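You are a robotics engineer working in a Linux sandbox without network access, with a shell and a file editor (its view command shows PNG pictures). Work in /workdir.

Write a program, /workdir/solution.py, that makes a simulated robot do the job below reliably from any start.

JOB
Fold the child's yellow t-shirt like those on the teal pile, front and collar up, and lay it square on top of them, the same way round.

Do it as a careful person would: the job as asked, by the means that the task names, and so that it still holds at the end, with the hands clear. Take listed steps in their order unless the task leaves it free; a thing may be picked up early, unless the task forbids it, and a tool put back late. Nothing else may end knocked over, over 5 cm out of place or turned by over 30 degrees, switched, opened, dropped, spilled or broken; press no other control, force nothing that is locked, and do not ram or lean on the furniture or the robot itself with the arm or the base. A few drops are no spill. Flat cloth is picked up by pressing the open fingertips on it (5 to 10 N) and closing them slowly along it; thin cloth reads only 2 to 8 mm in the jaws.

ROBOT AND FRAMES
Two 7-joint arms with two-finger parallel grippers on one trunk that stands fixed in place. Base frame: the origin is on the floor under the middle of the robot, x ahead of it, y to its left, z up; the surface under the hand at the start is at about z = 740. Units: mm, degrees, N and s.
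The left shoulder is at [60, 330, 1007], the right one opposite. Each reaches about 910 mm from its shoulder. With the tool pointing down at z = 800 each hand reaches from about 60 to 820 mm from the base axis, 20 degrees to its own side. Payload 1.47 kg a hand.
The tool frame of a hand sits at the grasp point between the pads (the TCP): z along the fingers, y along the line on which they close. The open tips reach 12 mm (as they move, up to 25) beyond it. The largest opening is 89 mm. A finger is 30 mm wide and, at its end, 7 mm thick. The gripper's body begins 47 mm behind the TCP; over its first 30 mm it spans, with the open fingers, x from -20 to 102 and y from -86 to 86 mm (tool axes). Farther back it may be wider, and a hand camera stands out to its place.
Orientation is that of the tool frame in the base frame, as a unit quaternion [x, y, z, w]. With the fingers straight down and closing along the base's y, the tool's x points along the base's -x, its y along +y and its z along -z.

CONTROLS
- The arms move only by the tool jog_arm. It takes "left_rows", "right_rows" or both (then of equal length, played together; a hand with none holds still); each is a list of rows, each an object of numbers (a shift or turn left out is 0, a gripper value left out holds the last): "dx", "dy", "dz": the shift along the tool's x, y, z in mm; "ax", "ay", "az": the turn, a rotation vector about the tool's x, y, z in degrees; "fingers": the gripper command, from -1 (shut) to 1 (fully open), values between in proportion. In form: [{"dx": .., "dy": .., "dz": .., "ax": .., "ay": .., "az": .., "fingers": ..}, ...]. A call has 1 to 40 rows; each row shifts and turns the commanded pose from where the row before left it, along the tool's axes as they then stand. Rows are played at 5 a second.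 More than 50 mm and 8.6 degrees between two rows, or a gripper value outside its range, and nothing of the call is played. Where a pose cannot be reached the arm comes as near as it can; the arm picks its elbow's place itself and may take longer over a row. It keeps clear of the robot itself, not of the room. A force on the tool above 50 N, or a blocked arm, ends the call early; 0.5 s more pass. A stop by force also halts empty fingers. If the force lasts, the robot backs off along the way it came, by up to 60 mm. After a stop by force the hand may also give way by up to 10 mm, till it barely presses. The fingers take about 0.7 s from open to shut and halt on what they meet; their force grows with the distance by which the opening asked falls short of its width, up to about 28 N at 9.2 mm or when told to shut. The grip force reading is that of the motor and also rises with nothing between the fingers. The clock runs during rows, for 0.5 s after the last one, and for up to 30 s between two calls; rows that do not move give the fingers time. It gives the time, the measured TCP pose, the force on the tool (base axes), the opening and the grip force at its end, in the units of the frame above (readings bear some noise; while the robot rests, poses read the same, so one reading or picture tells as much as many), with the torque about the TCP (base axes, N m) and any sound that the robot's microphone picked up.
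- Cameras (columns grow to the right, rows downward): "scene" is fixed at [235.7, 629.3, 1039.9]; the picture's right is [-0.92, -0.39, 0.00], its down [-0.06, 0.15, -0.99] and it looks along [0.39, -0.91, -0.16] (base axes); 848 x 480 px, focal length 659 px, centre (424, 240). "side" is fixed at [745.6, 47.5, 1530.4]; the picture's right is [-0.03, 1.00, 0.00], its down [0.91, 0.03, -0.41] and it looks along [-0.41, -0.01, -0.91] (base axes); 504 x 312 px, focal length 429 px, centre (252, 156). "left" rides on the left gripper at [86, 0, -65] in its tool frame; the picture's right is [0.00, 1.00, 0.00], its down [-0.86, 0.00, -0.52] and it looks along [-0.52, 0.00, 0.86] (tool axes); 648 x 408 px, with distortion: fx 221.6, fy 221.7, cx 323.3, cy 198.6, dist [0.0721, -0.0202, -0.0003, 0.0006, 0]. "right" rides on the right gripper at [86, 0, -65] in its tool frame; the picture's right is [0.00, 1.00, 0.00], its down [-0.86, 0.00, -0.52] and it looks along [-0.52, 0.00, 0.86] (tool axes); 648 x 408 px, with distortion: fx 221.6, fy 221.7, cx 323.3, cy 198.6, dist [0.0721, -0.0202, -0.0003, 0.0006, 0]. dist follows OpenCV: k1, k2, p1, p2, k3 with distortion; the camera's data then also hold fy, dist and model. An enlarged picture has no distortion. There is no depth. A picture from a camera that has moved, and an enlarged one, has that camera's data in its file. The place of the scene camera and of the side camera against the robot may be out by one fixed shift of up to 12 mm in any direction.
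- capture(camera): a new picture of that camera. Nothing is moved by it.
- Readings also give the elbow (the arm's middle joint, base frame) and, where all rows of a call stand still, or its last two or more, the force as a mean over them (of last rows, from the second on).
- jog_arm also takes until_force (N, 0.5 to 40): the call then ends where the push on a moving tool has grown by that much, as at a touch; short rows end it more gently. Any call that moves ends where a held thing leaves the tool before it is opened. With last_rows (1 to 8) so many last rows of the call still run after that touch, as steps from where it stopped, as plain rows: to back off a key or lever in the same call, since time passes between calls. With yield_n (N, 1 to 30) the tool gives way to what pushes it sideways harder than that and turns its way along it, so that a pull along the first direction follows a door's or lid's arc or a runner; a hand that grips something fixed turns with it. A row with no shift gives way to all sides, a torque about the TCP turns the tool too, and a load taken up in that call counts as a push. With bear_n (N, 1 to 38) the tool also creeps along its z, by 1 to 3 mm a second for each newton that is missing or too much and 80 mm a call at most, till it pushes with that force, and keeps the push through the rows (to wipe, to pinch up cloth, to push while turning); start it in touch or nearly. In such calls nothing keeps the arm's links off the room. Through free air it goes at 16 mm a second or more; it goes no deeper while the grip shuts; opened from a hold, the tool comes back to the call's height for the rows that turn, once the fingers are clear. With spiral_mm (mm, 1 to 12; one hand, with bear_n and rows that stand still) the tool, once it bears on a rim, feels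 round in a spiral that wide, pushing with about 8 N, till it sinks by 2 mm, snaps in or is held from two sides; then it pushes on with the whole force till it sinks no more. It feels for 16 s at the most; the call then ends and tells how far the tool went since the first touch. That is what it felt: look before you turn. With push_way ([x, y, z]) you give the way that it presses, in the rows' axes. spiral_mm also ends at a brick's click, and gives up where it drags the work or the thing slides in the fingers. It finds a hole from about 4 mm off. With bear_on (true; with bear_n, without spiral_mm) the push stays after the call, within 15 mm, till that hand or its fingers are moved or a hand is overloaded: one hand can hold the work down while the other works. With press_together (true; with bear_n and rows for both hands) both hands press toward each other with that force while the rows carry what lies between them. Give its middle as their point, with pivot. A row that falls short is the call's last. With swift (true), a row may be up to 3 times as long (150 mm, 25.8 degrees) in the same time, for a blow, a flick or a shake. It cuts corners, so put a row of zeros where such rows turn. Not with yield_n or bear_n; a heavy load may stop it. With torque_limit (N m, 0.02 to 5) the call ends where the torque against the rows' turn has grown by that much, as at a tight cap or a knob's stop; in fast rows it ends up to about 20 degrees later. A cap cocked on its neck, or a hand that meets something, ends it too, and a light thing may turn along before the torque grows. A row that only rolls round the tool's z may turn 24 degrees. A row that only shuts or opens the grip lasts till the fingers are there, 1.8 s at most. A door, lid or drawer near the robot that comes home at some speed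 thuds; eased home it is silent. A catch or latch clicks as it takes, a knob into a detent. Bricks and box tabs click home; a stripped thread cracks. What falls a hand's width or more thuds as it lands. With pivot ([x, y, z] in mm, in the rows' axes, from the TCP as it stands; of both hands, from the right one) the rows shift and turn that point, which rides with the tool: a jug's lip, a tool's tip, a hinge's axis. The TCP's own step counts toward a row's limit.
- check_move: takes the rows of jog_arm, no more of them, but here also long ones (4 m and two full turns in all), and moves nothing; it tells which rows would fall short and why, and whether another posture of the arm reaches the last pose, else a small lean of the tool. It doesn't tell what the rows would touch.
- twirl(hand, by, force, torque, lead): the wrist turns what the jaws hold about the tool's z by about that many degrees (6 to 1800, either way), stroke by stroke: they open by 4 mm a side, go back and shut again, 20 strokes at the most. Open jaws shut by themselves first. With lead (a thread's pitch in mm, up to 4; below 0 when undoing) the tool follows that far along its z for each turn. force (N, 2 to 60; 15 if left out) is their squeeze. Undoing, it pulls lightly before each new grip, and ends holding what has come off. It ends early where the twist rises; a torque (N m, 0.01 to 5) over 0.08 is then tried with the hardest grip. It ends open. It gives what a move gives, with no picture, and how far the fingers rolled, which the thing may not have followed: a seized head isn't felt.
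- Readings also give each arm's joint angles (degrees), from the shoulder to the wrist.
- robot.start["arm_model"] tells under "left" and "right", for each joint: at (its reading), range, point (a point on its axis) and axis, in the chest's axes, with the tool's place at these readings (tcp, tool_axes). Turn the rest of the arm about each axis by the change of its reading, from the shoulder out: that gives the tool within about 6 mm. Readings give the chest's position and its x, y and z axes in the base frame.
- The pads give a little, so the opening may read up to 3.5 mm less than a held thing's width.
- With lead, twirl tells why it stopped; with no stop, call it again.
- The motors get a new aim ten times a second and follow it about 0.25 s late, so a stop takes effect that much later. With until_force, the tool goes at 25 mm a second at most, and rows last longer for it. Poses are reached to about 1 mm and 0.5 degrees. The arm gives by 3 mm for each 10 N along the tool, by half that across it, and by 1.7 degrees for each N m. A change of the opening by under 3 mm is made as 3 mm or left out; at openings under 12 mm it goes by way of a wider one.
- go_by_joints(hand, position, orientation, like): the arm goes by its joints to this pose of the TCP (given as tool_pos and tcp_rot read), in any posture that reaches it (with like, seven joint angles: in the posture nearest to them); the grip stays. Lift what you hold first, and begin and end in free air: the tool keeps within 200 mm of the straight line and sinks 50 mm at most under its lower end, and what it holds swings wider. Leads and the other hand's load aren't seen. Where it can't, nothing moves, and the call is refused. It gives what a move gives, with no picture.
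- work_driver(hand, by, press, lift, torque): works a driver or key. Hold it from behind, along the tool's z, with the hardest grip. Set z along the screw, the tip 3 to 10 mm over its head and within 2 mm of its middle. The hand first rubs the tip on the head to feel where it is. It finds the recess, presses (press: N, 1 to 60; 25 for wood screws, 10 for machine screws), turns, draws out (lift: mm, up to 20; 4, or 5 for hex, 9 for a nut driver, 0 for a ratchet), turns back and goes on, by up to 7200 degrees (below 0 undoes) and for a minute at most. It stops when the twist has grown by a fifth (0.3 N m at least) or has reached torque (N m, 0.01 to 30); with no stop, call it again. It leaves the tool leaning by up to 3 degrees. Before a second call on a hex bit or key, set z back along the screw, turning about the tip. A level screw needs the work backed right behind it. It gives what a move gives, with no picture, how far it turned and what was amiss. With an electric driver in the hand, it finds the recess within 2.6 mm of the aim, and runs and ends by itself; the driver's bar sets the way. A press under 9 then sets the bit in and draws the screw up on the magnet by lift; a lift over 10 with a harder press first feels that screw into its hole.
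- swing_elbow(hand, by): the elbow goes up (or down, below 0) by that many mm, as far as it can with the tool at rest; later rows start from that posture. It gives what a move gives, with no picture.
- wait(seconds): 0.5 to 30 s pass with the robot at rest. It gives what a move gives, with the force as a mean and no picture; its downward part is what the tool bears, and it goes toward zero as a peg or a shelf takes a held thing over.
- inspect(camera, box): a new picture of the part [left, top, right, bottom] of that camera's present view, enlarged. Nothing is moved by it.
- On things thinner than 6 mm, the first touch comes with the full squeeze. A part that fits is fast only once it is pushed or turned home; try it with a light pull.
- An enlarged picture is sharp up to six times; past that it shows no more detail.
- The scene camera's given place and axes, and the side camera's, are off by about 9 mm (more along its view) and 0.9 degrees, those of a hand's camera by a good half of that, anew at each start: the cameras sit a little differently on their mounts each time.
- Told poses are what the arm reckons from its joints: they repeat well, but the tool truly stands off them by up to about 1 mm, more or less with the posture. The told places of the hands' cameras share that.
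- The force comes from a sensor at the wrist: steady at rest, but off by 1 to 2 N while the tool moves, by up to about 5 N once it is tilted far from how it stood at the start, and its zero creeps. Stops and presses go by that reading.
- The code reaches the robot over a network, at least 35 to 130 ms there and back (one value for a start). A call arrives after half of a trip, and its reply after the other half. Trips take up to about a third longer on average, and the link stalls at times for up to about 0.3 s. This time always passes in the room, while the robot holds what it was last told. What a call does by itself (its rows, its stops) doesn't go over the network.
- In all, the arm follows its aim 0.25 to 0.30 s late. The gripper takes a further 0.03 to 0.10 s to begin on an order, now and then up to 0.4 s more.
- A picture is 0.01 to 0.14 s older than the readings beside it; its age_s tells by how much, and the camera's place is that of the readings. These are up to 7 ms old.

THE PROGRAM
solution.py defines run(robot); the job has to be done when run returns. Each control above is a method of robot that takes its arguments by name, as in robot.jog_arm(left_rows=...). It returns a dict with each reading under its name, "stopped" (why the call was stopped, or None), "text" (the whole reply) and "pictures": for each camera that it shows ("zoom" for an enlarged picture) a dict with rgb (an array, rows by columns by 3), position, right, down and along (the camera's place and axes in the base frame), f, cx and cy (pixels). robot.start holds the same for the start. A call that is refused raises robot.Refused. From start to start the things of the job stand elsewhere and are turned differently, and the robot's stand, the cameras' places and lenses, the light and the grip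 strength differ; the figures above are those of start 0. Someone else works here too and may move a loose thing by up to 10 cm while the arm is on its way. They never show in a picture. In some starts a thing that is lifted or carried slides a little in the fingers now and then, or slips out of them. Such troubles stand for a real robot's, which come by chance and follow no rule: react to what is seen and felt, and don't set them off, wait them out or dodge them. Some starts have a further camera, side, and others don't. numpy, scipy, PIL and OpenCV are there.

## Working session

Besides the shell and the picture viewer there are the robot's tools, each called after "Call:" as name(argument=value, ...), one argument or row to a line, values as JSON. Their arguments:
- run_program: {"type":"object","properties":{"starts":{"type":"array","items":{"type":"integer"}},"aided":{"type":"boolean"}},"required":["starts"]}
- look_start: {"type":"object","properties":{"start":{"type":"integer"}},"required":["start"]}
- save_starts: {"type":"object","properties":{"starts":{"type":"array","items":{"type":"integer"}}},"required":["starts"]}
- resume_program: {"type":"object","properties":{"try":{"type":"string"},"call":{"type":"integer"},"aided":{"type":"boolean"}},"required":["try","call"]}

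Start 0 reads:
clock: 0.0
left_tool_pos: [409.9, 215.2, 1050.6]
left_tcp_rot: [-0.001, 1.0, 0.0, 0.0]
left_wrist_force: [0.0, 0.0, 0.0]
left_wrist_torque: [0.0, 0.0, 0.0]
left_gripper_width: 88.9
left_grip_force: 0.1
left_joint angles: [37.5, -22.5, -15.9, 124.4, -6.2, 77.4, -155.9]
left_elbow: [17.1, 381.0, 1296.9]
right_tool_pos: [439.6, -142.1, 1041.3]
right_tcp_rot: [-0.002, 1.0, -0.001, 0.0]
right_wrist_force: [0.0, 0.0, 0.0]
right_wrist_torque: [0.0, 0.0, 0.0]
right_gripper_width: 88.9
right_grip_force: 0.0
right_joint angles: [83.3, -17.8, -49.8, 115.8, -14.0, 76.4, -141.8]
right_elbow: [93.0, -391.9, 1295.9]
chest position: [-0.2, 0.1, 1007.2]
chest axes: [[1.0, 0.0004, 0.0], [-0.0004, 1.0, 0.0], [0.0, 0.0, 1.0]]
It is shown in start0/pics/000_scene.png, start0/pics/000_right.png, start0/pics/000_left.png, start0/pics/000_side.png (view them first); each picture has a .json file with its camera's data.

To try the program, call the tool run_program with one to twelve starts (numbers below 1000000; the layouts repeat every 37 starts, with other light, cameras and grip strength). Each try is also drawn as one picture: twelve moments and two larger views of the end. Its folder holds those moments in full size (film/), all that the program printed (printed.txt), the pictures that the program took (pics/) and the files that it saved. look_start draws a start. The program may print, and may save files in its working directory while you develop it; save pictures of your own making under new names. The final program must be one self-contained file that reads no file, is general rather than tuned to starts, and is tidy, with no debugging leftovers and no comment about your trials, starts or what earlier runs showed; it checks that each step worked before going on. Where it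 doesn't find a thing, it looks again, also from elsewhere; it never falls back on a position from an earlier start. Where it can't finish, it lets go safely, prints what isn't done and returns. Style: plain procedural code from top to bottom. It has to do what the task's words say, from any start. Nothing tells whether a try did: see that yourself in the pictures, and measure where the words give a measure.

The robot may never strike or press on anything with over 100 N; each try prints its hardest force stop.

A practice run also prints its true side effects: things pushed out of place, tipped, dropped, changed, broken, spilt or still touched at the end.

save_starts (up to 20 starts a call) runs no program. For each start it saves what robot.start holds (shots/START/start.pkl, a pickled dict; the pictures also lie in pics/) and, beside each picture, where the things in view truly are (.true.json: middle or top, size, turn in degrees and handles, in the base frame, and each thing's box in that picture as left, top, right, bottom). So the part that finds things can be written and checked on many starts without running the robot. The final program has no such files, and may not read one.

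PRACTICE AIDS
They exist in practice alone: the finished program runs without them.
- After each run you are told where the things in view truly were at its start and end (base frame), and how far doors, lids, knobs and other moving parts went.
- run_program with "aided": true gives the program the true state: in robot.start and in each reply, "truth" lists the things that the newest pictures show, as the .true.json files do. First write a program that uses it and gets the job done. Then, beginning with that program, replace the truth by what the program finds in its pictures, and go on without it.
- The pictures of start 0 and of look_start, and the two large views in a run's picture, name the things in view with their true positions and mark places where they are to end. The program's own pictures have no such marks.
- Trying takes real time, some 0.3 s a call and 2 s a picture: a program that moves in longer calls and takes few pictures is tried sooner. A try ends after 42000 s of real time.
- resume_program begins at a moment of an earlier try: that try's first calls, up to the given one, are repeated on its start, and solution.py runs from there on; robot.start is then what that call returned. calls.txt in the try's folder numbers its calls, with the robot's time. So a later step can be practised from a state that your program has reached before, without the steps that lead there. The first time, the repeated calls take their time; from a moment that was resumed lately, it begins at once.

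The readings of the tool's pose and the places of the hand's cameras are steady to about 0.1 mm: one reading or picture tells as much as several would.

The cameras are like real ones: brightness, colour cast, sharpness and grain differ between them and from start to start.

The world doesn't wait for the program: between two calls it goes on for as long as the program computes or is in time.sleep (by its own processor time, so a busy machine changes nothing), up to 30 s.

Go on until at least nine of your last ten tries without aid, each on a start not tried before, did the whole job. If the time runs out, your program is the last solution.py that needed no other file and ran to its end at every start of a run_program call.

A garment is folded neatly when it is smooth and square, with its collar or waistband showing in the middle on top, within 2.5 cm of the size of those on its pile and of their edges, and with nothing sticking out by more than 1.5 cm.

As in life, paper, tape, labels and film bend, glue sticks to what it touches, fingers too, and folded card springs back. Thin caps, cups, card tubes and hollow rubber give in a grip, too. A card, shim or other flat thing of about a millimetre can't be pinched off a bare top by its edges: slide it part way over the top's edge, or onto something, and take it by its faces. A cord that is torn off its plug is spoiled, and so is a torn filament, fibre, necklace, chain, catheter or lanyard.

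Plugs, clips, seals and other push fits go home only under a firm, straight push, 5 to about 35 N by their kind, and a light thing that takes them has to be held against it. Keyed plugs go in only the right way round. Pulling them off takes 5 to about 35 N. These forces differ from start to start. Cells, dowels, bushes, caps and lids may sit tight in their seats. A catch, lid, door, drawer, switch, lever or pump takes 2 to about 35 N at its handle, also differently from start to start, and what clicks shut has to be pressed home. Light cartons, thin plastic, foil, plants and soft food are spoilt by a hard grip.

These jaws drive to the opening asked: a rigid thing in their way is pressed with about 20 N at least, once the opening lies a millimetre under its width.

```bash
cd /workdir; ls -laR . | head -50; cat start0/pics/*.json; nproc; python3 -V
```

```text
.:
total 16
drwxr-xr-x  4 agent agent 4096 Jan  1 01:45 .
drwxr-xr-x 22 root  root  4096 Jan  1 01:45 ..
drwxr-xr-x  2 agent agent 4096 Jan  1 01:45 pics
drwxr-xr-x  3 agent agent 4096 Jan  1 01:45 start0

./pics:
total 8
drwxr-xr-x 2 agent agent 4096 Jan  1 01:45 .
drwxr-xr-x 4 agent agent 4096 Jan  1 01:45 ..

./start0:
total 12
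drwxr-xr-x 3 agent agent 4096 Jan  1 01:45 .
drwxr-xr-x 4 agent agent 4096 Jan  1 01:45 ..
drwxr-xr-x 2 agent agent 4096 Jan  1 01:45 pics

./start0/pics:
total 1504
drwxr-xr-x 2 agent agent   4096 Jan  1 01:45 .
drwxr-xr-x 3 agent agent   4096 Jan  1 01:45 ..
-rw-r--r-- 1 agent agent    270 Jan  1  1970 000_left.json
-rw-r--r-- 1 agent agent 333180 Jan  1  1970 000_left.png
-rw-r--r-- 1 agent agent    273 Jan  1  1970 000_right.json
-rw-r--r-- 1 agent agent 401209 Jan  1  1970 000_right.png
-rw-r--r-- 1 agent agent    196 Jan  1  1970 000_scene.json
-rw-r--r-- 1 agent agent 565550 Jan  1  1970 000_scene.png
-rw-r--r-- 1 agent agent    194 Jan  1  1970 000_side.json
-rw-r--r-- 1 agent agent 207322 Jan  1  1970 000_side.png
{"position": [322.2, 214.8, 1115.3], "right": [-0.0004, 1.0, 0.0007], "down": [0.8561, -0.0, 0.5168], "along": [0.5168, 0.0009, -0.8561], "f": 221.6, "cx": 323.3, "cy": 198.6, "fy": 221.7, "dist": [0.0721, -0.0202, -0.0003, 0.0006, 0], "model": "radial", "age_s": 0.045}{"position": [354.5, -142.5, 1105.8], "right": [-0.0018, 1.0, -0.001], "down": [0.8564, 0.0021, 0.5163], "along": [0.5163, 0.0001, -0.8564], "f": 221.6, "cx": 323.3, "cy": 198.6, "fy": 221.7, "dist": [0.0721, -0.0202, -0.0003, 0.0006, 0], "model": "radial", "age_s": 0.051}{"position": [235.7, 629.3, 1039.9], "right": [-0.9195, -0.3932, 0.0], "down": [-0.064, 0.1496, -0.9867], "along": [0.3879, -0.9072, -0.1627], "f": 659.4, "cx": 424.0, "cy": 240.0, "age_s": 0.119}{"position": [745.6, 47.5, 1530.4], "right": [-0.0344, 0.9994, 0.0], "down": [0.9107, 0.0314, -0.4119], "along": [-0.4116, -0.0142, -0.9112], "f": 428.6, "cx": 252.0, "cy": 156.0, "age_s": 0.08}2
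Python 3.13.15
```

View /workdir/start0/pics/000_scene.png

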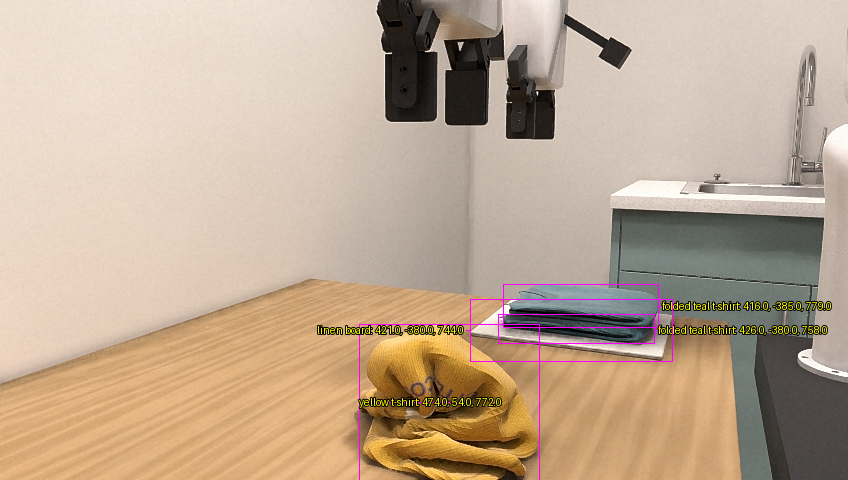

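View /workdir/start0/pics/000_right.png

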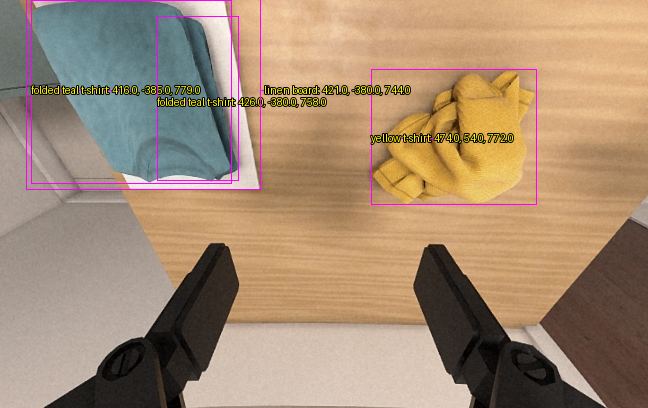

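View /workdir/start0/pics/000_left.png

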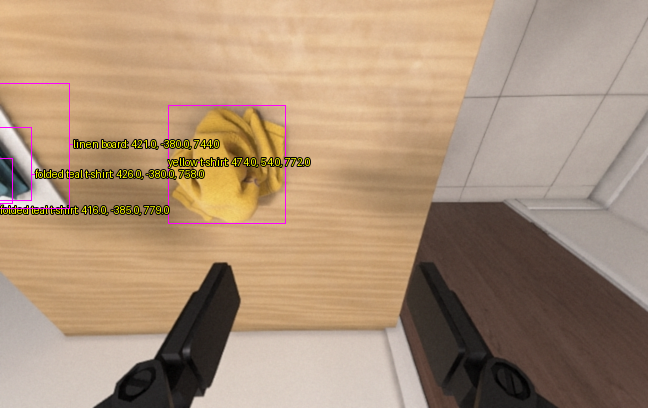

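View /workdir/start0/pics/000_side.png

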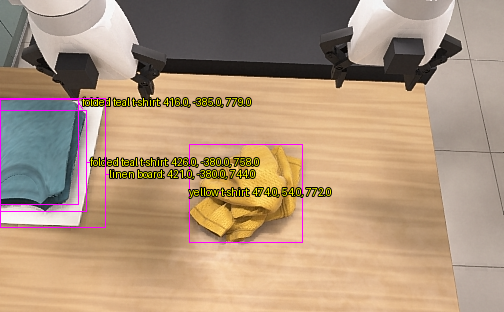

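Call:
save_starts(
  starts=[0,1,2,3,4,5,6,7,8,9,10,11,12,13,14,15,16,17,18,19],
)

```text
shots/0: start.pkl, pics/000_scene.true.json, pics/000_right.true.json, pics/000_left.true.json, pics/000_side.true.json
shots/1: start.pkl, pics/000_scene.true.json, pics/000_right.true.json, pics/000_left.true.json, pics/000_side.true.json
shots/2: start.pkl, pics/000_scene.true.json, pics/000_right.true.json, pics/000_left.true.json, pics/000_side.true.json
shots/3: start.pkl, pics/000_scene.true.json, pics/000_right.true.json, pics/000_left.true.json, pics/000_side.true.json
shots/4: start.pkl, pics/000_scene.true.json, pics/000_right.true.json, pics/000_left.true.json, pics/000_side.true.json
shots/5: start.pkl, pics/000_scene.true.json, pics/000_right.true.json, pics/000_left.true.json, pics/000_side.true.json
shots/6: start.pkl, pics/000_scene.true.json, pics/000_right.true.json, pics/000_left.true.json, pics/000_side.true.json
shots/7: start.pkl, pics/000_scene.true.json, pics/000_right.true.json, pics/000_left.true.json, pics/000_side.true.json
shots/8: start.pkl, pics/000_scene.true.json, pics/000_right.true.json, pics/000_left.true.json, pics/000_side.true.json
shots/9: start.pkl, pics/000_scene.true.json, pics/000_right.true.json, pics/000_left.true.json, pics/000_side.true.json
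shots/10: start.pkl, pics/000_scene.true.json, pics/000_right.true.json, pics/000_left.true.json, pics/000_side.true.json
shots/11: start.pkl, pics/000_scene.true.json, pics/000_right.true.json, pics/000_left.true.json, pics/000_side.true.json
shots/12: start.pkl, pics/000_scene.true.json, pics/000_right.true.json, pics/000_left.true.json, pics/000_side.true.json
shots/13: start.pkl, pics/000_scene.true.json, pics/000_right.true.json, pics/000_left.true.json, pics/000_side.true.json
shots/14: start.pkl, pics/000_scene.true.json, pics/000_right.true.json, pics/000_left.true.json, pics/000_side.true.json
shots/15: start.pkl, pics/000_scene.true.json, pics/000_right.true.json, pics/000_left.true.json, pics/000_side.true.json
shots/16: start.pkl, pics/000_scene.true.json, pics/000_right.true.json, pics/000_left.true.json, pics/000_side.true.json
shots/17: start.pkl, pics/000_scene.true.json, pics/000_right.true.json, pics/000_left.true.json, pics/000_side.true.json
shots/18: start.pkl, pics/000_scene.true.json, pics/000_right.true.json, pics/000_left.true.json, pics/000_side.true.json
shots/19: start.pkl, pics/000_scene.true.json, pics/000_right.true.json, pics/000_left.true.json, pics/000_side.true.json
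```

Call:
save_starts(
  starts=[20,21,22,23,24,25,26,27,28,29,30,31,32,33,34,35,36,37,38,39],
)

```text
shots/20: start.pkl, pics/000_scene.true.json, pics/000_right.true.json, pics/000_left.true.json, pics/000_side.true.json
shots/21: start.pkl, pics/000_scene.true.json, pics/000_right.true.json, pics/000_left.true.json, pics/000_side.true.json
shots/22: start.pkl, pics/000_scene.true.json, pics/000_right.true.json, pics/000_left.true.json, pics/000_side.true.json
shots/23: start.pkl, pics/000_scene.true.json, pics/000_right.true.json, pics/000_left.true.json, pics/000_side.true.json
shots/24: start.pkl, pics/000_scene.true.json, pics/000_right.true.json, pics/000_left.true.json, pics/000_side.true.json
shots/25: start.pkl, pics/000_scene.true.json, pics/000_right.true.json, pics/000_left.true.json, pics/000_side.true.json
shots/26: start.pkl, pics/000_scene.true.json, pics/000_right.true.json, pics/000_left.true.json, pics/000_side.true.json
shots/27: start.pkl, pics/000_scene.true.json, pics/000_right.true.json, pics/000_left.true.json, pics/000_side.true.json
shots/28: start.pkl, pics/000_scene.true.json, pics/000_right.true.json, pics/000_left.true.json, pics/000_side.true.json
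shots/29: start.pkl, pics/000_scene.true.json, pics/000_right.true.json, pics/000_left.true.json, pics/000_side.true.json
shots/30: start.pkl, pics/000_scene.true.json, pics/000_right.true.json, pics/000_left.true.json, pics/000_side.true.json
shots/31: start.pkl, pics/000_scene.true.json, pics/000_right.true.json, pics/000_left.true.json, pics/000_side.true.json
shots/32: start.pkl, pics/000_scene.true.json, pics/000_right.true.json, pics/000_left.true.json, pics/000_side.true.json
shots/33: start.pkl, pics/000_scene.true.json, pics/000_right.true.json, pics/000_left.true.json, pics/000_side.true.json
shots/34: start.pkl, pics/000_scene.true.json, pics/000_right.true.json, pics/000_left.true.json, pics/000_side.true.json
shots/35: start.pkl, pics/000_scene.true.json, pics/000_right.true.json, pics/000_left.true.json, pics/000_side.true.json
shots/36: start.pkl, pics/000_scene.true.json, pics/000_right.true.json, pics/000_left.true.json, pics/000_side.true.json
shots/37: start.pkl, pics/000_scene.true.json, pics/000_right.true.json, pics/000_left.true.json, pics/000_side.true.json
shots/38: start.pkl, pics/000_scene.true.json, pics/000_right.true.json, pics/000_left.true.json, pics/000_side.true.json
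shots/39: start.pkl, pics/000_scene.true.json, pics/000_right.true.json, pics/000_left.true.json, pics/000_side.true.json
```

```bash
cd /workdir; ls shots/0 shots/0/pics; cat shots/0/pics/000_right.true.json; python3 -c "
import pickle
d=pickle.load(open('shots/0/start.pkl','rb'))
for k,v in d.items():
    if k!='pictures': print(k,v)
for k,v in d['pictures'].items(): print(k,{a:b for a,b in v.items() if a!='rgb'})
"; pip list 2>/dev/null; free -g; which gcc cc g++
```

```text
shots/0:
pics
start.pkl

shots/0/pics:
000_left.json
000_left.png
000_left.true.json
000_right.json
000_right.png
000_right.true.json
000_scene.json
000_scene.png
000_scene.true.json
000_side.json
000_side.png
000_side.true.json
{"time_s": 0.0, "things": [{"name": "yellow t-shirt", "centre": [474.0, 54.0, 772.0], "corners": [[373.0, 106.0, 744.0], [522.0, -63.0, 748.0], [572.0, 10.0, 742.0], [403.0, 154.0, 744.0]], "top_z": 851.0, "own_corners": [[395.0, 50.0, 741.0], [467.0, 59.0, 741.0], [523.0, -44.0, 741.0], [419.0, 131.0, 741.0]], "lies_open": 0.2, "neck": [558.0, 32.0, 745.0], "box": [371, 69, 536, 204]}, {"name": "folded teal t-shirt", "centre": [416.0, -385.0, 779.0], "size": [189.0, 229.0, 21.0], "yaw": -89.0, "tilt": 0, "foot_top_z": [769.0, 790.0], "box": [31, 0, 231, 183]}, {"name": "folded teal t-shirt", "centre": [426.0, -380.0, 758.0], "size": [189.0, 229.0, 21.0], "yaw": -91.0, "tilt": 0, "foot_top_z": [746.0, 770.0], "box": [157, 16, 238, 180]}, {"name": "linen board", "centre": [421.0, -380.0, 744.0], "size": [230.0, 270.0, 8.0], "yaw": -90.0, "tilt": 0, "foot_top_z": [740.0, 748.0], "box": [26, -14, 260, 189]}]}stopped None
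text clock: 0.0
left_tool_pos: [409.9, 215.2, 1050.6]
left_tcp_rot: [-0.001, 1.0, 0.0, 0.0]
left_wrist_force: [0.0, 0.0, 0.0]
left_wrist_torque: [0.0, 0.0, 0.0]
left_gripper_width: 88.9
left_grip_force: 0.1
left_joint angles: [37.5, -22.5, -15.9, 124.4, -6.2, 77.4, -155.9]
left_elbow: [17.1, 381.0, 1296.9]
right_tool_pos: [439.6, -142.1, 1041.3]
right_tcp_rot: [-0.002, 1.0, -0.001, 0.0]
right_wrist_force: [0.0, 0.0, 0.0]
right_wrist_torque: [0.0, 0.0, 0.0]
right_gripper_width: 88.9
right_grip_force: 0.0
right_joint angles: [83.3, -17.8, -49.8, 115.8, -14.0, 76.4, -141.8]
right_elbow: [93.0, -391.9, 1295.9]
chest position: [-0.2, 0.1, 1007.2]
chest axes: [[1.0, 0.0004, 0.0], [-0.0004, 1.0, 0.0], [0.0, 0.0, 1.0]]
clock 0.0
left_tool_pos [409.9, 215.2, 1050.6]
left_tcp_rot [-0.001, 1.0, 0.0, 0.0]
left_wrist_force [0.0, 0.0, 0.0]
left_wrist_torque [0.0, 0.0, 0.0]
left_gripper_width 88.9
left_grip_force 0.1
left_joint angles [37.5, -22.5, -15.9, 124.4, -6.2, 77.4, -155.9]
left_elbow [17.1, 381.0, 1296.9]
right_tool_pos [439.6, -142.1, 1041.3]
right_tcp_rot [-0.002, 1.0, -0.001, 0.0]
right_wrist_force [0.0, 0.0, 0.0]
right_wrist_torque [0.0, 0.0, 0.0]
right_gripper_width 88.9
right_grip_force 0.0
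right_joint angles [83.3, -17.8, -49.8, 115.8, -14.0, 76.4, -141.8]
right_elbow [93.0, -391.9, 1295.9]
chest position [-0.2, 0.1, 1007.2]
chest axes [[1.0, 0.0004, 0.0], [-0.0004, 1.0, 0.0], [0.0, 0.0, 1.0]]
arm_model {'left': {'at': [37.46, -22.53, -15.91, 124.44, -6.2, 77.39, -155.86], 'range': [[-175.0, 175.0], [-116.0, 118.0], [-175.0, 175.0], [-3.0, 181.0], [-175.0, 175.0], [-95.0, 178.0], [-175.0, 175.0]], 'point': [[60.0, 330.0, 0.0], [60.0, 330.0, 0.0], [-29.1, 398.3, 270.6], [16.6, 381.3, 290.0], [340.6, 245.8, 290.4], [340.6, 245.8, 290.4], [410.0, 214.8, 193.4]], 'axis': [[0.0, 0.0, -1.0], [0.6082, 0.7938, 0.0], [0.3042, -0.233, -0.9237], [0.3839, 0.9174, -0.105], [-0.891, 0.3979, 0.2184], [0.4078, 0.9131, 0.0003], [-0.0001, -0.0003, 1.0]], 'slides': [False, False, False, False, False, False, False], 'tcp': [410.0, 214.9, 43.6], 'tool_axes': [[-1.0, -0.0012, -0.0001], [-0.0012, 1.0, 0.0003], [0.0001, 0.0003, -1.0]]}, 'right': {'at': [83.34, -17.8, -49.81, 115.82, -13.98, 76.37, -141.84], 'range': [[-175.0, 175.0], [-116.0, 118.0], [-175.0, 175.0], [-3.0, 181.0], [-175.0, 175.0], [-95.0, 178.0], [-175.0, 175.0]], 'point': [[60.0, -330.0, 0.0], [60.0, -330.0, 0.0], [49.6, -419.0, 279.0], [93.2, -391.6, 289.3], [379.9, -189.0, 281.2], [379.9, -189.0, 281.2], [439.5, -142.1, 184.1]], 'axis': [[0.0, 0.0, 1.0], [-0.9933, 0.1159, 0.0], [-0.0355, -0.3037, 0.9521], [-0.5566, 0.7973, 0.2336], [0.7626, 0.6019, -0.2371], [-0.6198, 0.7848, -0.0011], [-0.0005, -0.0018, -1.0]], 'slides': [False, False, False, False, False, False, False], 'tcp': [439.4, -142.4, 34.3], 'tool_axes': [[-1.0, -0.0024, 0.0005], [-0.0024, 1.0, -0.0018], [-0.0005, -0.0018, -1.0]]}}
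scene {'position': array([ 235.7,  629.3, 1039.9]), 'right': array([-0.9195, -0.3932,  0.    ]), 'down': array([-0.064 ,  0.1496, -0.9867]), 'along': array([ 0.3879, -0.9072, -0.1627]), 'f': 659.4, 'cx': 424.0, 'cy': 240.0, 'age_s': 0.119}
right {'position': array([ 354.5, -142.5, 1105.8]), 'right': array([-0.0018,  1.    , -0.001 ]), 'down': array([0.8564, 0.0021, 0.5163]), 'along': array([ 5.163e-01,  1.000e-04, -8.564e-01]), 'f': 221.6, 'cx': 323.3, 'cy': 198.6, 'fy': 221.7, 'dist': array([ 0.0721, -0.0202, -0.0003,  0.0006,  0.    ]), 'model': 'radial', 'age_s': 0.051}
left {'position': array([ 322.2,  214.8, 1115.3]), 'right': array([-4.e-04,  1.e+00,  7.e-04]), 'down': array([ 0.8561, -0.    ,  0.5168]), 'along': array([ 0.5168,  0.0009, -0.8561]), 'f': 221.6, 'cx': 323.3, 'cy': 198.6, 'fy': 221.7, 'dist': array([ 0.0721, -0.0202, -0.0003,  0.0006,  0.    ]), 'model': 'radial', 'age_s': 0.045}
side {'position': array([ 745.6,   47.5, 1530.4]), 'right': array([-0.0344,  0.9994,  0.    ]), 'down': array([ 0.9107,  0.0314, -0.4119]), 'along': array([-0.4116, -0.0142, -0.9112]), 'f': 428.6, 'cx': 252.0, 'cy': 156.0, 'age_s': 0.08}
               total        used        free      shared  buff/cache   available
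Mem:               3           0           3           0           0           3
Swap:              0           0           0which: no gcc in (/usr/local/sbin:/usr/local/bin:/usr/sbin:/usr/bin:/sbin:/bin)
which: no cc in (/usr/local/sbin:/usr/local/bin:/usr/sbin:/usr/bin:/sbin:/bin)
which: no g++ in (/usr/local/sbin:/usr/local/bin:/usr/sbin:/usr/bin:/sbin:/bin)
```

```bash
cd /workdir; mkdir -p dev view; cat > dev/survey.py <<'E'
import pickle,json,glob,numpy as np,cv2
for s in range(40):
    d=pickle.load(open(f'shots/{s}/start.pkl','rb'))
    th={}
    for f in glob.glob(f'shots/{s}/pics/*.true.json'):
        for t in json.load(open(f))['things']:
            th[(t['name'],tuple(t['centre']))]=t
    print(s,list(d['pictures']),d['left_tool_pos'],d['right_tool_pos'],d['pictures']['scene']['position'])
    for t in th.values():
        print('    ',t['name'],t['centre'],t.get('size'),t.get('yaw'),t.get('lies_open'),t.get('top_z'),t.get('foot_top_z'))
E
python3 dev/survey.py; python3 -c "
import numpy,scipy,cv2,PIL;print(numpy.__version__,scipy.__version__,cv2.__version__,PIL.__version__)
import pkgutil;print([m.name for m in pkgutil.iter_modules() if 'site-packages' in str(m.module_finder)])"
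```

```text
0 ['scene', 'right', 'left', 'side'] [409.9, 215.2, 1050.6] [439.6, -142.1, 1041.3] [ 235.7  629.3 1039.9]
     yellow t-shirt [474.0, 54.0, 772.0] None None 0.2 851.0 None
     folded teal t-shirt [416.0, -385.0, 779.0] [189.0, 229.0, 21.0] -89.0 None None [769.0, 790.0]
     folded teal t-shirt [426.0, -380.0, 758.0] [189.0, 229.0, 21.0] -91.0 None None [746.0, 770.0]
     linen board [421.0, -380.0, 744.0] [230.0, 270.0, 8.0] -90.0 None None [740.0, 748.0]
1 ['scene', 'right', 'left', 'side'] [463.9, 218.0, 1012.9] [417.8, -199.2, 1072.2] [ 738.7 -600.4 1113.5]
     yellow t-shirt [474.0, 4.0, 772.0] None None 0.2 851.0 None
     folded teal t-shirt [410.0, -438.0, 779.0] [189.0, 229.0, 21.0] -88.0 None None [769.0, 790.0]
     folded teal t-shirt [420.0, -434.0, 758.0] [189.0, 229.0, 21.0] -91.0 None None [746.0, 770.0]
     linen board [415.0, -434.0, 744.0] [230.0, 270.0, 8.0] -90.0 None None [740.0, 748.0]
2 ['scene', 'right', 'left', 'side'] [518.4, 188.6, 984.8] [414.0, -208.3, 1065.1] [ 814.2 -636.4 1033.3]
     yellow t-shirt [524.0, -96.0, 772.0] None None 0.2 851.0 None
     folded teal t-shirt [463.0, -541.0, 779.0] [189.0, 229.0, 21.0] -88.0 None None [769.0, 790.0]
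3 ['scene', 'right', 'left', 'side'] [558.5, 239.9, 991.1] [429.3, -173.2, 1059.2] [ 171.9 -554.4 1036. ]
     yellow t-shirt [474.0, 4.0, 772.0] None None 0.2 851.0 None
     folded teal t-shirt [409.0, -439.0, 779.0] [189.0, 229.0, 21.0] -88.0 None None [769.0, 790.0]
     folded teal t-shirt [420.0, -434.0, 758.0] [189.0, 229.0, 21.0] -91.0 None None [746.0, 770.0]
     linen board [415.0, -434.0, 744.0] [230.0, 270.0, 8.0] -89.0 None None [740.0, 748.0]
4 ['scene', 'right', 'left', 'side'] [482.9, 108.0, 1040.0] [398.6, -234.8, 1036.0] [ 886.9  444.4 1167.9]
     yellow t-shirt [518.0, -164.0, 772.0] None None 0.2 851.0 None
     folded teal t-shirt [466.0, -585.0, 779.0] [189.0, 229.0, 21.0] -89.0 None None [769.0, 790.0]
     folded teal t-shirt [476.0, -580.0, 758.0] [189.0, 229.0, 21.0] -91.0 None None [746.0, 770.0]
5 ['scene', 'right', 'left', 'side'] [435.8, 155.5, 1022.2] [419.6, -195.7, 1063.8] [ 859.9 -581.  1115.7]
     yellow t-shirt [518.0, -114.0, 772.0] None None 0.2 851.0 None
     folded teal t-shirt [466.0, -535.0, 779.0] [189.0, 229.0, 21.0] -89.0 None None [769.0, 790.0]
6 ['scene', 'right', 'left', 'side'] [430.9, 167.7, 1025.8] [426.2, -297.9, 1013.0] [ 795.  -653.7 1083. ]
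     yellow t-shirt [468.0, -114.0, 772.0] None None 0.2 851.0 None
     folded teal t-shirt [416.0, -535.0, 779.0] [189.0, 229.0, 21.0] -89.0 None None [769.0, 790.0]
     folded teal t-shirt [426.0, -530.0, 758.0] [189.0, 229.0, 21.0] -91.0 None None [746.0, 770.0]
     linen board [421.0, -530.0, 744.0] [230.0, 270.0, 8.0] -90.0 None None [740.0, 748.0]
7 ['scene', 'right', 'left', 'side'] [471.2, 280.9, 1020.1] [373.2, -117.1, 1073.3] [ 554.4 -597.5 1051. ]
     yellow t-shirt [474.0, 4.0, 772.0] None None 0.2 851.0 None
     folded teal t-shirt [416.0, -435.0, 779.0] [189.0, 229.0, 21.0] -89.0 None None [769.0, 790.0]
     folded teal t-shirt [426.0, -430.0, 758.0] [189.0, 229.0, 21.0] -91.0 None None [746.0, 770.0]
8 ['scene', 'right', 'left', 'side'] [482.9, 228.8, 985.7] [429.3, -172.7, 1030.6] [ 769.5 -568.7 1133.1]
     yellow t-shirt [518.0, -14.0, 772.0] None None 0.2 851.0 None
     folded teal t-shirt [466.0, -435.0, 779.0] [189.0, 229.0, 21.0] -89.0 None None [769.0, 790.0]
     folded teal t-shirt [476.0, -430.0, 758.0] [189.0, 229.0, 21.0] -91.0 None None [746.0, 770.0]
     linen board [471.0, -430.0, 744.0] [230.0, 270.0, 8.0] -90.0 None None [740.0, 748.0]
9 ['scene', 'right', 'left', 'side'] [442.8, 135.0, 1024.8] [405.3, -223.3, 1027.9] [ 838.1 -626.  1142. ]
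     yellow t-shirt [574.0, -96.0, 772.0] None None 0.2 851.0 None
     folded teal t-shirt [516.0, -534.0, 779.0] [189.0, 229.0, 21.0] -89.0 None None [769.0, 790.0]
     folded teal t-shirt [526.0, -530.0, 758.0] [189.0, 229.0, 21.0] -91.0 None None [746.0, 770.0]
     linen board [521.0, -530.0, 744.0] [230.0, 270.0, 8.0] -90.0 None None [740.0, 748.0]
10 ['scene', 'right', 'left', 'side'] [447.1, 212.0, 1079.6] [425.9, -179.4, 1036.7] [ 887.5  572.2 1125.2]
     yellow t-shirt [518.0, -64.0, 772.0] None None 0.2 851.0 None
     folded teal t-shirt [466.0, -485.0, 779.0] [189.0, 229.0, 21.0] -89.0 None None [769.0, 790.0]
     folded teal t-shirt [476.0, -480.0, 758.0] [189.0, 229.0, 21.0] -91.0 None None [746.0, 770.0]
     linen board [471.0, -480.0, 744.0] [230.0, 270.0, 8.0] -90.0 None None [740.0, 748.0]
11 ['scene', 'right', 'left', 'side'] [387.3, 56.3, 1077.8] [422.1, -326.8, 1009.3] [ 888.3 -720.6 1060.5]
     yellow t-shirt [518.0, -164.0, 772.0] None None 0.2 851.0 None
     folded teal t-shirt [466.0, -585.0, 779.0] [189.0, 229.0, 21.0] -89.0 None None [769.0, 790.0]
     folded teal t-shirt [476.0, -580.0, 758.0] [189.0, 229.0, 21.0] -91.0 None None [746.0, 770.0]
     linen board [471.0, -580.0, 744.0] [230.0, 270.0, 8.0] -90.0 None None [740.0, 748.0]
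12 ['scene', 'right', 'left', 'side'] [439.7, 145.1, 1015.3] [416.0, -201.5, 1077.5] [ 858.4 -570.6 1188.7]
     yellow t-shirt [524.0, -96.0, 772.0] None None 0.2 851.0 None
13 ['scene', 'right', 'left', 'side'] [439.8, 144.0, 1034.6] [389.2, -250.3, 1069.3] [ 771.6  523.8 1162.4]
     yellow t-shirt [474.0, -96.0, 772.0] None None 0.2 851.0 None
     folded teal t-shirt [416.0, -535.0, 779.0] [189.0, 229.0, 21.0] -89.0 None None [769.0, 790.0]
     folded teal t-shirt [426.0, -530.0, 758.0] [189.0, 229.0, 21.0] -91.0 None None [746.0, 770.0]
     linen board [421.0, -530.0, 744.0] [230.0, 270.0, 8.0] -90.0 None None [740.0, 748.0]
14 ['scene', 'right', 'left', 'side'] [474.4, 246.1, 982.7] [419.3, -195.5, 1025.4] [ 749.5  610.5 1135. ]
     yellow t-shirt [474.0, 4.0, 772.0] None None 0.2 851.0 None
     folded teal t-shirt [416.0, -435.0, 779.0] [189.0, 229.0, 21.0] -89.0 None None [769.0, 790.0]
     folded teal t-shirt [426.0, -430.0, 758.0] [189.0, 229.0, 21.0] -91.0 None None [746.0, 770.0]
     linen board [421.0, -430.0, 744.0] [230.0, 270.0, 8.0] -90.0 None None [740.0, 748.0]
15 ['scene', 'right', 'left', 'side'] [428.8, 174.5, 1064.4] [453.3, -187.4, 991.7] [ 808.9 -593.5 1115.1]
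     yellow t-shirt [518.0, -14.0, 772.0] None None 0.2 851.0 None
     folded teal t-shirt [466.0, -435.0, 779.0] [189.0, 229.0, 21.0] -89.0 None None [769.0, 790.0]
     folded teal t-shirt [476.0, -430.0, 758.0] [189.0, 229.0, 21.0] -91.0 None None [746.0, 770.0]
     linen board [471.0, -430.0, 744.0] [230.0, 270.0, 8.0] -90.0 None None [740.0, 748.0]
16 ['scene', 'right', 'left', 'side'] [436.0, 153.7, 1005.6] [415.6, -203.6, 1029.0] [ 831.5  579.1 1075.3]
     yellow t-shirt [568.0, -114.0, 772.0] None None 0.2 851.0 None
     folded teal t-shirt [516.0, -534.0, 779.0] [189.0, 229.0, 21.0] -89.0 None None [769.0, 790.0]
     folded teal t-shirt [526.0, -530.0, 758.0] [189.0, 229.0, 21.0] -91.0 None None [746.0, 770.0]
     linen board [521.0, -530.0, 744.0] [230.0, 270.0, 8.0] -90.0 None None [740.0, 748.0]
17 ['scene', 'right', 'left', 'side'] [563.7, 241.3, 999.3] [407.5, -219.7, 1082.7] [ 682.6 -666.4 1153.7]
     yellow t-shirt [518.0, -64.0, 772.0] None None 0.2 851.0 None
     folded teal t-shirt [466.0, -485.0, 779.0] [189.0, 229.0, 21.0] -89.0 None None [769.0, 790.0]
     folded teal t-shirt [476.0, -480.0, 758.0] [189.0, 229.0, 21.0] -91.0 None None [746.0, 770.0]
     linen board [471.0, -480.0, 744.0] [230.0, 270.0, 8.0] -90.0 None None [740.0, 748.0]
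18 ['scene', 'right', 'left', 'side'] [452.4, 96.7, 1043.7] [479.5, -237.1, 989.5] [ 743.6  480.7 1090.6]
     yellow t-shirt [468.0, -114.0, 772.0] None None 0.2 851.0 None
     folded teal t-shirt [416.0, -535.0, 779.0] [189.0, 229.0, 21.0] -89.0 None None [769.0, 790.0]
     folded teal t-shirt [426.0, -530.0, 758.0] [189.0, 229.0, 21.0] -91.0 None None [746.0, 770.0]
     linen board [421.0, -530.0, 744.0] [230.0, 270.0, 8.0] -90.0 None None [740.0, 748.0]
19 ['scene', 'right', 'left', 'side'] [456.8, 265.1, 1081.9] [426.4, -180.5, 1044.7] [ 798.  -551.  1113.1]
     yellow t-shirt [474.0, 4.0, 772.0] None None 0.2 851.0 None
     folded teal t-shirt [416.0, -435.0, 779.0] [189.0, 229.0, 21.0] -89.0 None None [769.0, 790.0]
     folded teal t-shirt [426.0, -430.0, 758.0] [189.0, 229.0, 21.0] -91.0 None None [746.0, 770.0]
     linen board [421.0, -430.0, 744.0] [230.0, 270.0, 8.0] -90.0 None None [740.0, 748.0]
20 ['scene', 'right', 'left', 'side'] [428.5, 175.0, 1060.1] [447.0, -120.7, 997.1] [ 900.6  539.2 1085.1]
     yellow t-shirt [524.0, 4.0, 772.0] None None 0.2 851.0 None
     folded teal t-shirt [466.0, -435.0, 779.0] [189.0, 229.0, 21.0] -89.0 None None [769.0, 790.0]
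     folded teal t-shirt [476.0, -431.0, 758.0] [189.0, 229.0, 21.0] -91.0 None None [746.0, 770.0]
     linen board [471.0, -430.0, 744.0] [230.0, 270.0, 8.0] -90.0 None None [740.0, 748.0]
21 ['scene', 'right', 'left', 'side'] [446.9, 121.0, 1004.5] [437.5, -292.3, 1032.7] [ 830.5 -700.8 1118.6]
     yellow t-shirt [574.0, -96.0, 772.0] None None 0.2 851.0 None
     folded teal t-shirt [516.0, -534.0, 779.0] [189.0, 229.0, 21.0] -89.0 None None [769.0, 790.0]
     folded teal t-shirt [526.0, -530.0, 758.0] [189.0, 229.0, 21.0] -91.0 None None [746.0, 770.0]
     linen board [521.0, -530.0, 744.0] [230.0, 270.0, 8.0] -90.0 None None [740.0, 748.0]
22 ['scene', 'right', 'left', 'side'] [430.2, 169.4, 1032.6] [427.3, -178.1, 1081.0] [ 822.7  546.8 1203.7]
     yellow t-shirt [518.0, -64.0, 772.0] None None 0.2 851.0 None
     folded teal t-shirt [466.0, -485.0, 779.0] [189.0, 229.0, 21.0] -89.0 None None [769.0, 790.0]
     folded teal t-shirt [476.0, -480.0, 758.0] [189.0, 229.0, 21.0] -91.0 None None [746.0, 770.0]
23 ['scene', 'right', 'left', 'side'] [438.4, 230.9, 1042.6] [433.6, -162.6, 1062.2] [ 907.8 -526.9 1034.5]
     yellow t-shirt [524.0, 4.0, 772.0] None None 0.2 851.0 None
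     folded teal t-shirt [466.0, -435.0, 779.0] [189.0, 229.0, 21.0] -89.0 None None [769.0, 790.0]
     folded teal t-shirt [476.0, -430.0, 758.0] [189.0, 229.0, 21.0] -91.0 None None [746.0, 770.0]
     linen board [471.0, -430.0, 744.0] [230.0, 270.0, 8.0] -90.0 None None [740.0, 748.0]
24 ['scene', 'right', 'left', 'side'] [432.8, 163.8, 1031.6] [414.9, -284.3, 1030.5] [ 819.7  557.6 1171.4]
     yellow t-shirt [568.0, -114.0, 772.0] None None 0.2 851.0 None
     folded teal t-shirt [516.0, -534.0, 779.0] [189.0, 229.0, 21.0] -89.0 None None [769.0, 790.0]
     folded teal t-shirt [526.0, -530.0, 758.0] [189.0, 229.0, 21.0] -91.0 None None [746.0, 770.0]
     linen board [521.0, -530.0, 744.0] [230.0, 270.0, 8.0] -90.0 None None [740.0, 748.0]
25 ['scene', 'right', 'left', 'side'] [523.9, 205.8, 991.3] [430.9, -168.9, 998.2] [ 149.1  514.4 1094.9]
     yellow t-shirt [524.0, -46.0, 772.0] None None 0.2 851.0 None
     folded teal t-shirt [466.0, -485.0, 779.0] [189.0, 229.0, 21.0] -89.0 None None [769.0, 790.0]
     folded teal t-shirt [476.0, -480.0, 758.0] [189.0, 229.0, 21.0] -91.0 None None [746.0, 770.0]
     linen board [471.0, -480.0, 744.0] [230.0, 270.0, 8.0] -90.0 None None [740.0, 748.0]
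26 ['scene', 'right', 'left', 'side'] [432.1, 166.3, 1044.1] [554.8, -268.4, 1004.8] [ 819.2  532.3 1168. ]
     yellow t-shirt [518.0, -64.0, 772.0] None None 0.2 851.0 None
     folded teal t-shirt [466.0, -485.0, 779.0] [189.0, 229.0, 21.0] -89.0 None None [769.0, 790.0]
     folded teal t-shirt [476.0, -480.0, 758.0] [189.0, 229.0, 21.0] -91.0 None None [746.0, 770.0]
     linen board [471.0, -480.0, 744.0] [230.0, 270.0, 8.0] -90.0 None None [740.0, 748.0]
27 ['scene', 'right', 'left', 'side'] [444.9, 126.5, 1053.1] [431.3, -165.6, 1041.5] [ 876.3  462.  1164.5]
     yellow t-shirt [518.0, -64.0, 772.0] None None 0.2 851.0 None
     folded teal t-shirt [466.0, -485.0, 779.0] [189.0, 229.0, 21.0] -89.0 None None [769.0, 790.0]
     folded teal t-shirt [476.0, -480.0, 758.0] [189.0, 229.0, 21.0] -91.0 None None [746.0, 770.0]
     linen board [471.0, -480.0, 744.0] [230.0, 270.0, 8.0] -90.0 None None [740.0, 748.0]
28 ['scene', 'right', 'left', 'side'] [492.8, 206.1, 985.7] [403.0, -227.5, 1049.0] [ 582.  -685.7 1121. ]
     yellow t-shirt [518.0, -64.0, 772.0] None None 0.2 851.0 None
     folded teal t-shirt [466.0, -485.0, 779.0] [189.0, 229.0, 21.0] -89.0 None None [769.0, 790.0]
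     folded teal t-shirt [476.0, -480.0, 758.0] [189.0, 229.0, 21.0] -91.0 None None [746.0, 770.0]
     linen board [471.0, -480.0, 744.0] [230.0, 270.0, 8.0] -90.0 None None [740.0, 748.0]
29 ['scene', 'right', 'left', 'side'] [446.5, 121.7, 1039.6] [428.1, -177.3, 1064.5] [ 293.9  564.  1060.8]
     yellow t-shirt [518.0, -64.0, 772.0] None None 0.2 851.0 None
     folded teal t-shirt [466.0, -485.0, 779.0] [189.0, 229.0, 21.0] -89.0 None None [769.0, 790.0]
     folded teal t-shirt [476.0, -480.0, 758.0] [189.0, 229.0, 21.0] -91.0 None None [746.0, 770.0]
     linen board [471.0, -480.0, 744.0] [230.0, 270.0, 8.0] -90.0 None None [740.0, 748.0]
30 ['scene', 'right', 'left', 'side'] [436.5, 153.8, 1040.0] [403.7, -225.6, 1074.7] [ 774.1 -667.5 1091.8]
     yellow t-shirt [524.0, -46.0, 772.0] None None 0.2 851.0 None
     folded teal t-shirt [466.0, -485.0, 779.0] [189.0, 229.0, 21.0] -89.0 None None [769.0, 790.0]
     folded teal t-shirt [476.0, -480.0, 758.0] [189.0, 229.0, 21.0] -91.0 None None [746.0, 770.0]
     linen board [471.0, -480.0, 744.0] [230.0, 270.0, 8.0] -90.0 None None [740.0, 748.0]
31 ['scene', 'right', 'left', 'side'] [435.2, 158.0, 1003.0] [412.8, -208.5, 1082.1] [ 903.   512.6 1164.3]
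     yellow t-shirt [524.0, -46.0, 772.0] None None 0.2 851.0 None
     folded teal t-shirt [466.0, -485.0, 779.0] [189.0, 229.0, 21.0] -89.0 None None [769.0, 790.0]
     folded teal t-shirt [476.0, -480.0, 758.0] [189.0, 229.0, 21.0] -91.0 None None [746.0, 770.0]
     linen board [471.0, -480.0, 744.0] [230.0, 270.0, 8.0] -90.0 None None [740.0, 748.0]
32 ['scene', 'right', 'left', 'side'] [426.3, 177.9, 1068.4] [404.4, -225.8, 1066.3] [ 689.4  609.  1184.5]
     yellow t-shirt [524.0, -46.0, 772.0] None None 0.2 851.0 None
     folded teal t-shirt [466.0, -485.0, 779.0] [189.0, 229.0, 21.0] -89.0 None None [769.0, 790.0]
     folded teal t-shirt [476.0, -480.0, 758.0] [189.0, 229.0, 21.0] -91.0 None None [746.0, 770.0]
     linen board [471.0, -480.0, 744.0] [230.0, 270.0, 8.0] -90.0 None None [740.0, 748.0]
33 ['scene', 'right', 'left', 'side'] [421.4, 190.6, 1042.3] [498.1, -216.9, 980.2] [ 772.2  607.4 1092.2]
     yellow t-shirt [518.0, -64.0, 772.0] None None 0.2 851.0 None
     folded teal t-shirt [466.0, -485.0, 779.0] [189.0, 229.0, 21.0] -89.0 None None [769.0, 790.0]
     folded teal t-shirt [476.0, -480.0, 758.0] [189.0, 229.0, 21.0] -91.0 None None [746.0, 770.0]
     linen board [471.0, -480.0, 744.0] [230.0, 270.0, 8.0] -90.0 None None [740.0, 748.0]
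34 ['scene', 'right', 'left', 'side'] [488.0, 215.7, 990.5] [433.6, -162.8, 1059.9] [  84.2 -868.5 1149.5]
     yellow t-shirt [524.0, -46.0, 772.0] None None 0.2 851.0 None
     folded teal t-shirt [466.0, -485.0, 779.0] [189.0, 229.0, 21.0] -89.0 None None [769.0, 790.0]
     folded teal t-shirt [476.0, -480.0, 758.0] [189.0, 229.0, 21.0] -91.0 None None [746.0, 770.0]
     linen board [471.0, -480.0, 744.0] [230.0, 270.0, 8.0] -90.0 None None [740.0, 748.0]
35 ['scene', 'right', 'left', 'side'] [446.2, 123.3, 989.6] [433.8, -161.1, 1035.9] [ 894.6  444.9 1156. ]
     yellow t-shirt [524.0, -46.0, 772.0] None None 0.2 851.0 None
     folded teal t-shirt [466.0, -485.0, 779.0] [189.0, 229.0, 21.0] -89.0 None None [769.0, 790.0]
     folded teal t-shirt [476.0, -480.0, 758.0] [189.0, 229.0, 21.0] -91.0 None None [746.0, 770.0]
     linen board [471.0, -480.0, 744.0] [230.0, 270.0, 8.0] -90.0 None None [740.0, 748.0]
36 ['scene', 'right', 'left', 'side'] [367.4, 134.5, 1079.7] [399.8, -232.5, 1075.8] [ 789.2 -687.1 1034.1]
     yellow t-shirt [518.0, -64.0, 772.0] None None 0.2 851.0 None
     folded teal t-shirt [466.0, -485.0, 779.0] [189.0, 229.0, 21.0] -89.0 None None [769.0, 790.0]
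     folded teal t-shirt [476.0, -480.0, 758.0] [189.0, 229.0, 21.0] -91.0 None None [746.0, 770.0]
     linen board [471.0, -480.0, 744.0] [230.0, 270.0, 8.0] -90.0 None None [740.0, 748.0]
37 ['scene', 'right', 'left', 'side'] [555.9, 330.5, 990.4] [442.4, -136.6, 1017.7] [ 792.8  692.8 1029.4]
     yellow t-shirt [474.0, 54.0, 772.0] None None 0.2 851.0 None
     folded teal t-shirt [416.0, -385.0, 779.0] [189.0, 229.0, 21.0] -89.0 None None [769.0, 790.0]
     folded teal t-shirt [426.0, -380.0, 758.0] [189.0, 229.0, 21.0] -91.0 None None [746.0, 770.0]
     linen board [421.0, -380.0, 744.0] [230.0, 270.0, 8.0] -90.0 None None [740.0, 748.0]
38 ['scene', 'right', 'left', 'side'] [415.8, 203.3, 1069.2] [446.6, -121.6, 1035.1] [ 784.1  562.9 1174.4]
     yellow t-shirt [474.0, 4.0, 772.0] None None 0.2 851.0 None
     folded teal t-shirt [409.0, -438.0, 779.0] [189.0, 229.0, 21.0] -89.0 None None [769.0, 790.0]
     folded teal t-shirt [419.0, -434.0, 758.0] [189.0, 229.0, 21.0] -91.0 None None [746.0, 770.0]
     linen board [415.0, -434.0, 744.0] [230.0, 270.0, 8.0] -90.0 None None [740.0, 748.0]
39 ['scene', 'right', 'left', 'side'] [442.0, 138.0, 1039.7] [394.7, -241.5, 1062.5] [ 849.1  509.2 1174.6]
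     yellow t-shirt [524.0, -96.0, 772.0] None None 0.2 851.0 None
     folded teal t-shirt [463.0, -541.0, 779.0] [189.0, 229.0, 21.0] -88.0 None None [769.0, 790.0]
     folded teal t-shirt [473.0, -536.0, 758.0] [189.0, 229.0, 21.0] -91.0 None None [746.0, 770.0]
     linen board [468.0, -536.0, 744.0] [230.0, 270.0, 8.0] -89.0 None None [740.0, 748.0]
2.3.5 1.16.1 4.12.0 12.3.0
['OpenGL', 'PIL', 'absl', 'etils', 'fsspec', 'glfw', 'importlib_resources', 'mujoco', 'numpy', 'scipy', 'typing_extensions', 'zipp']
```

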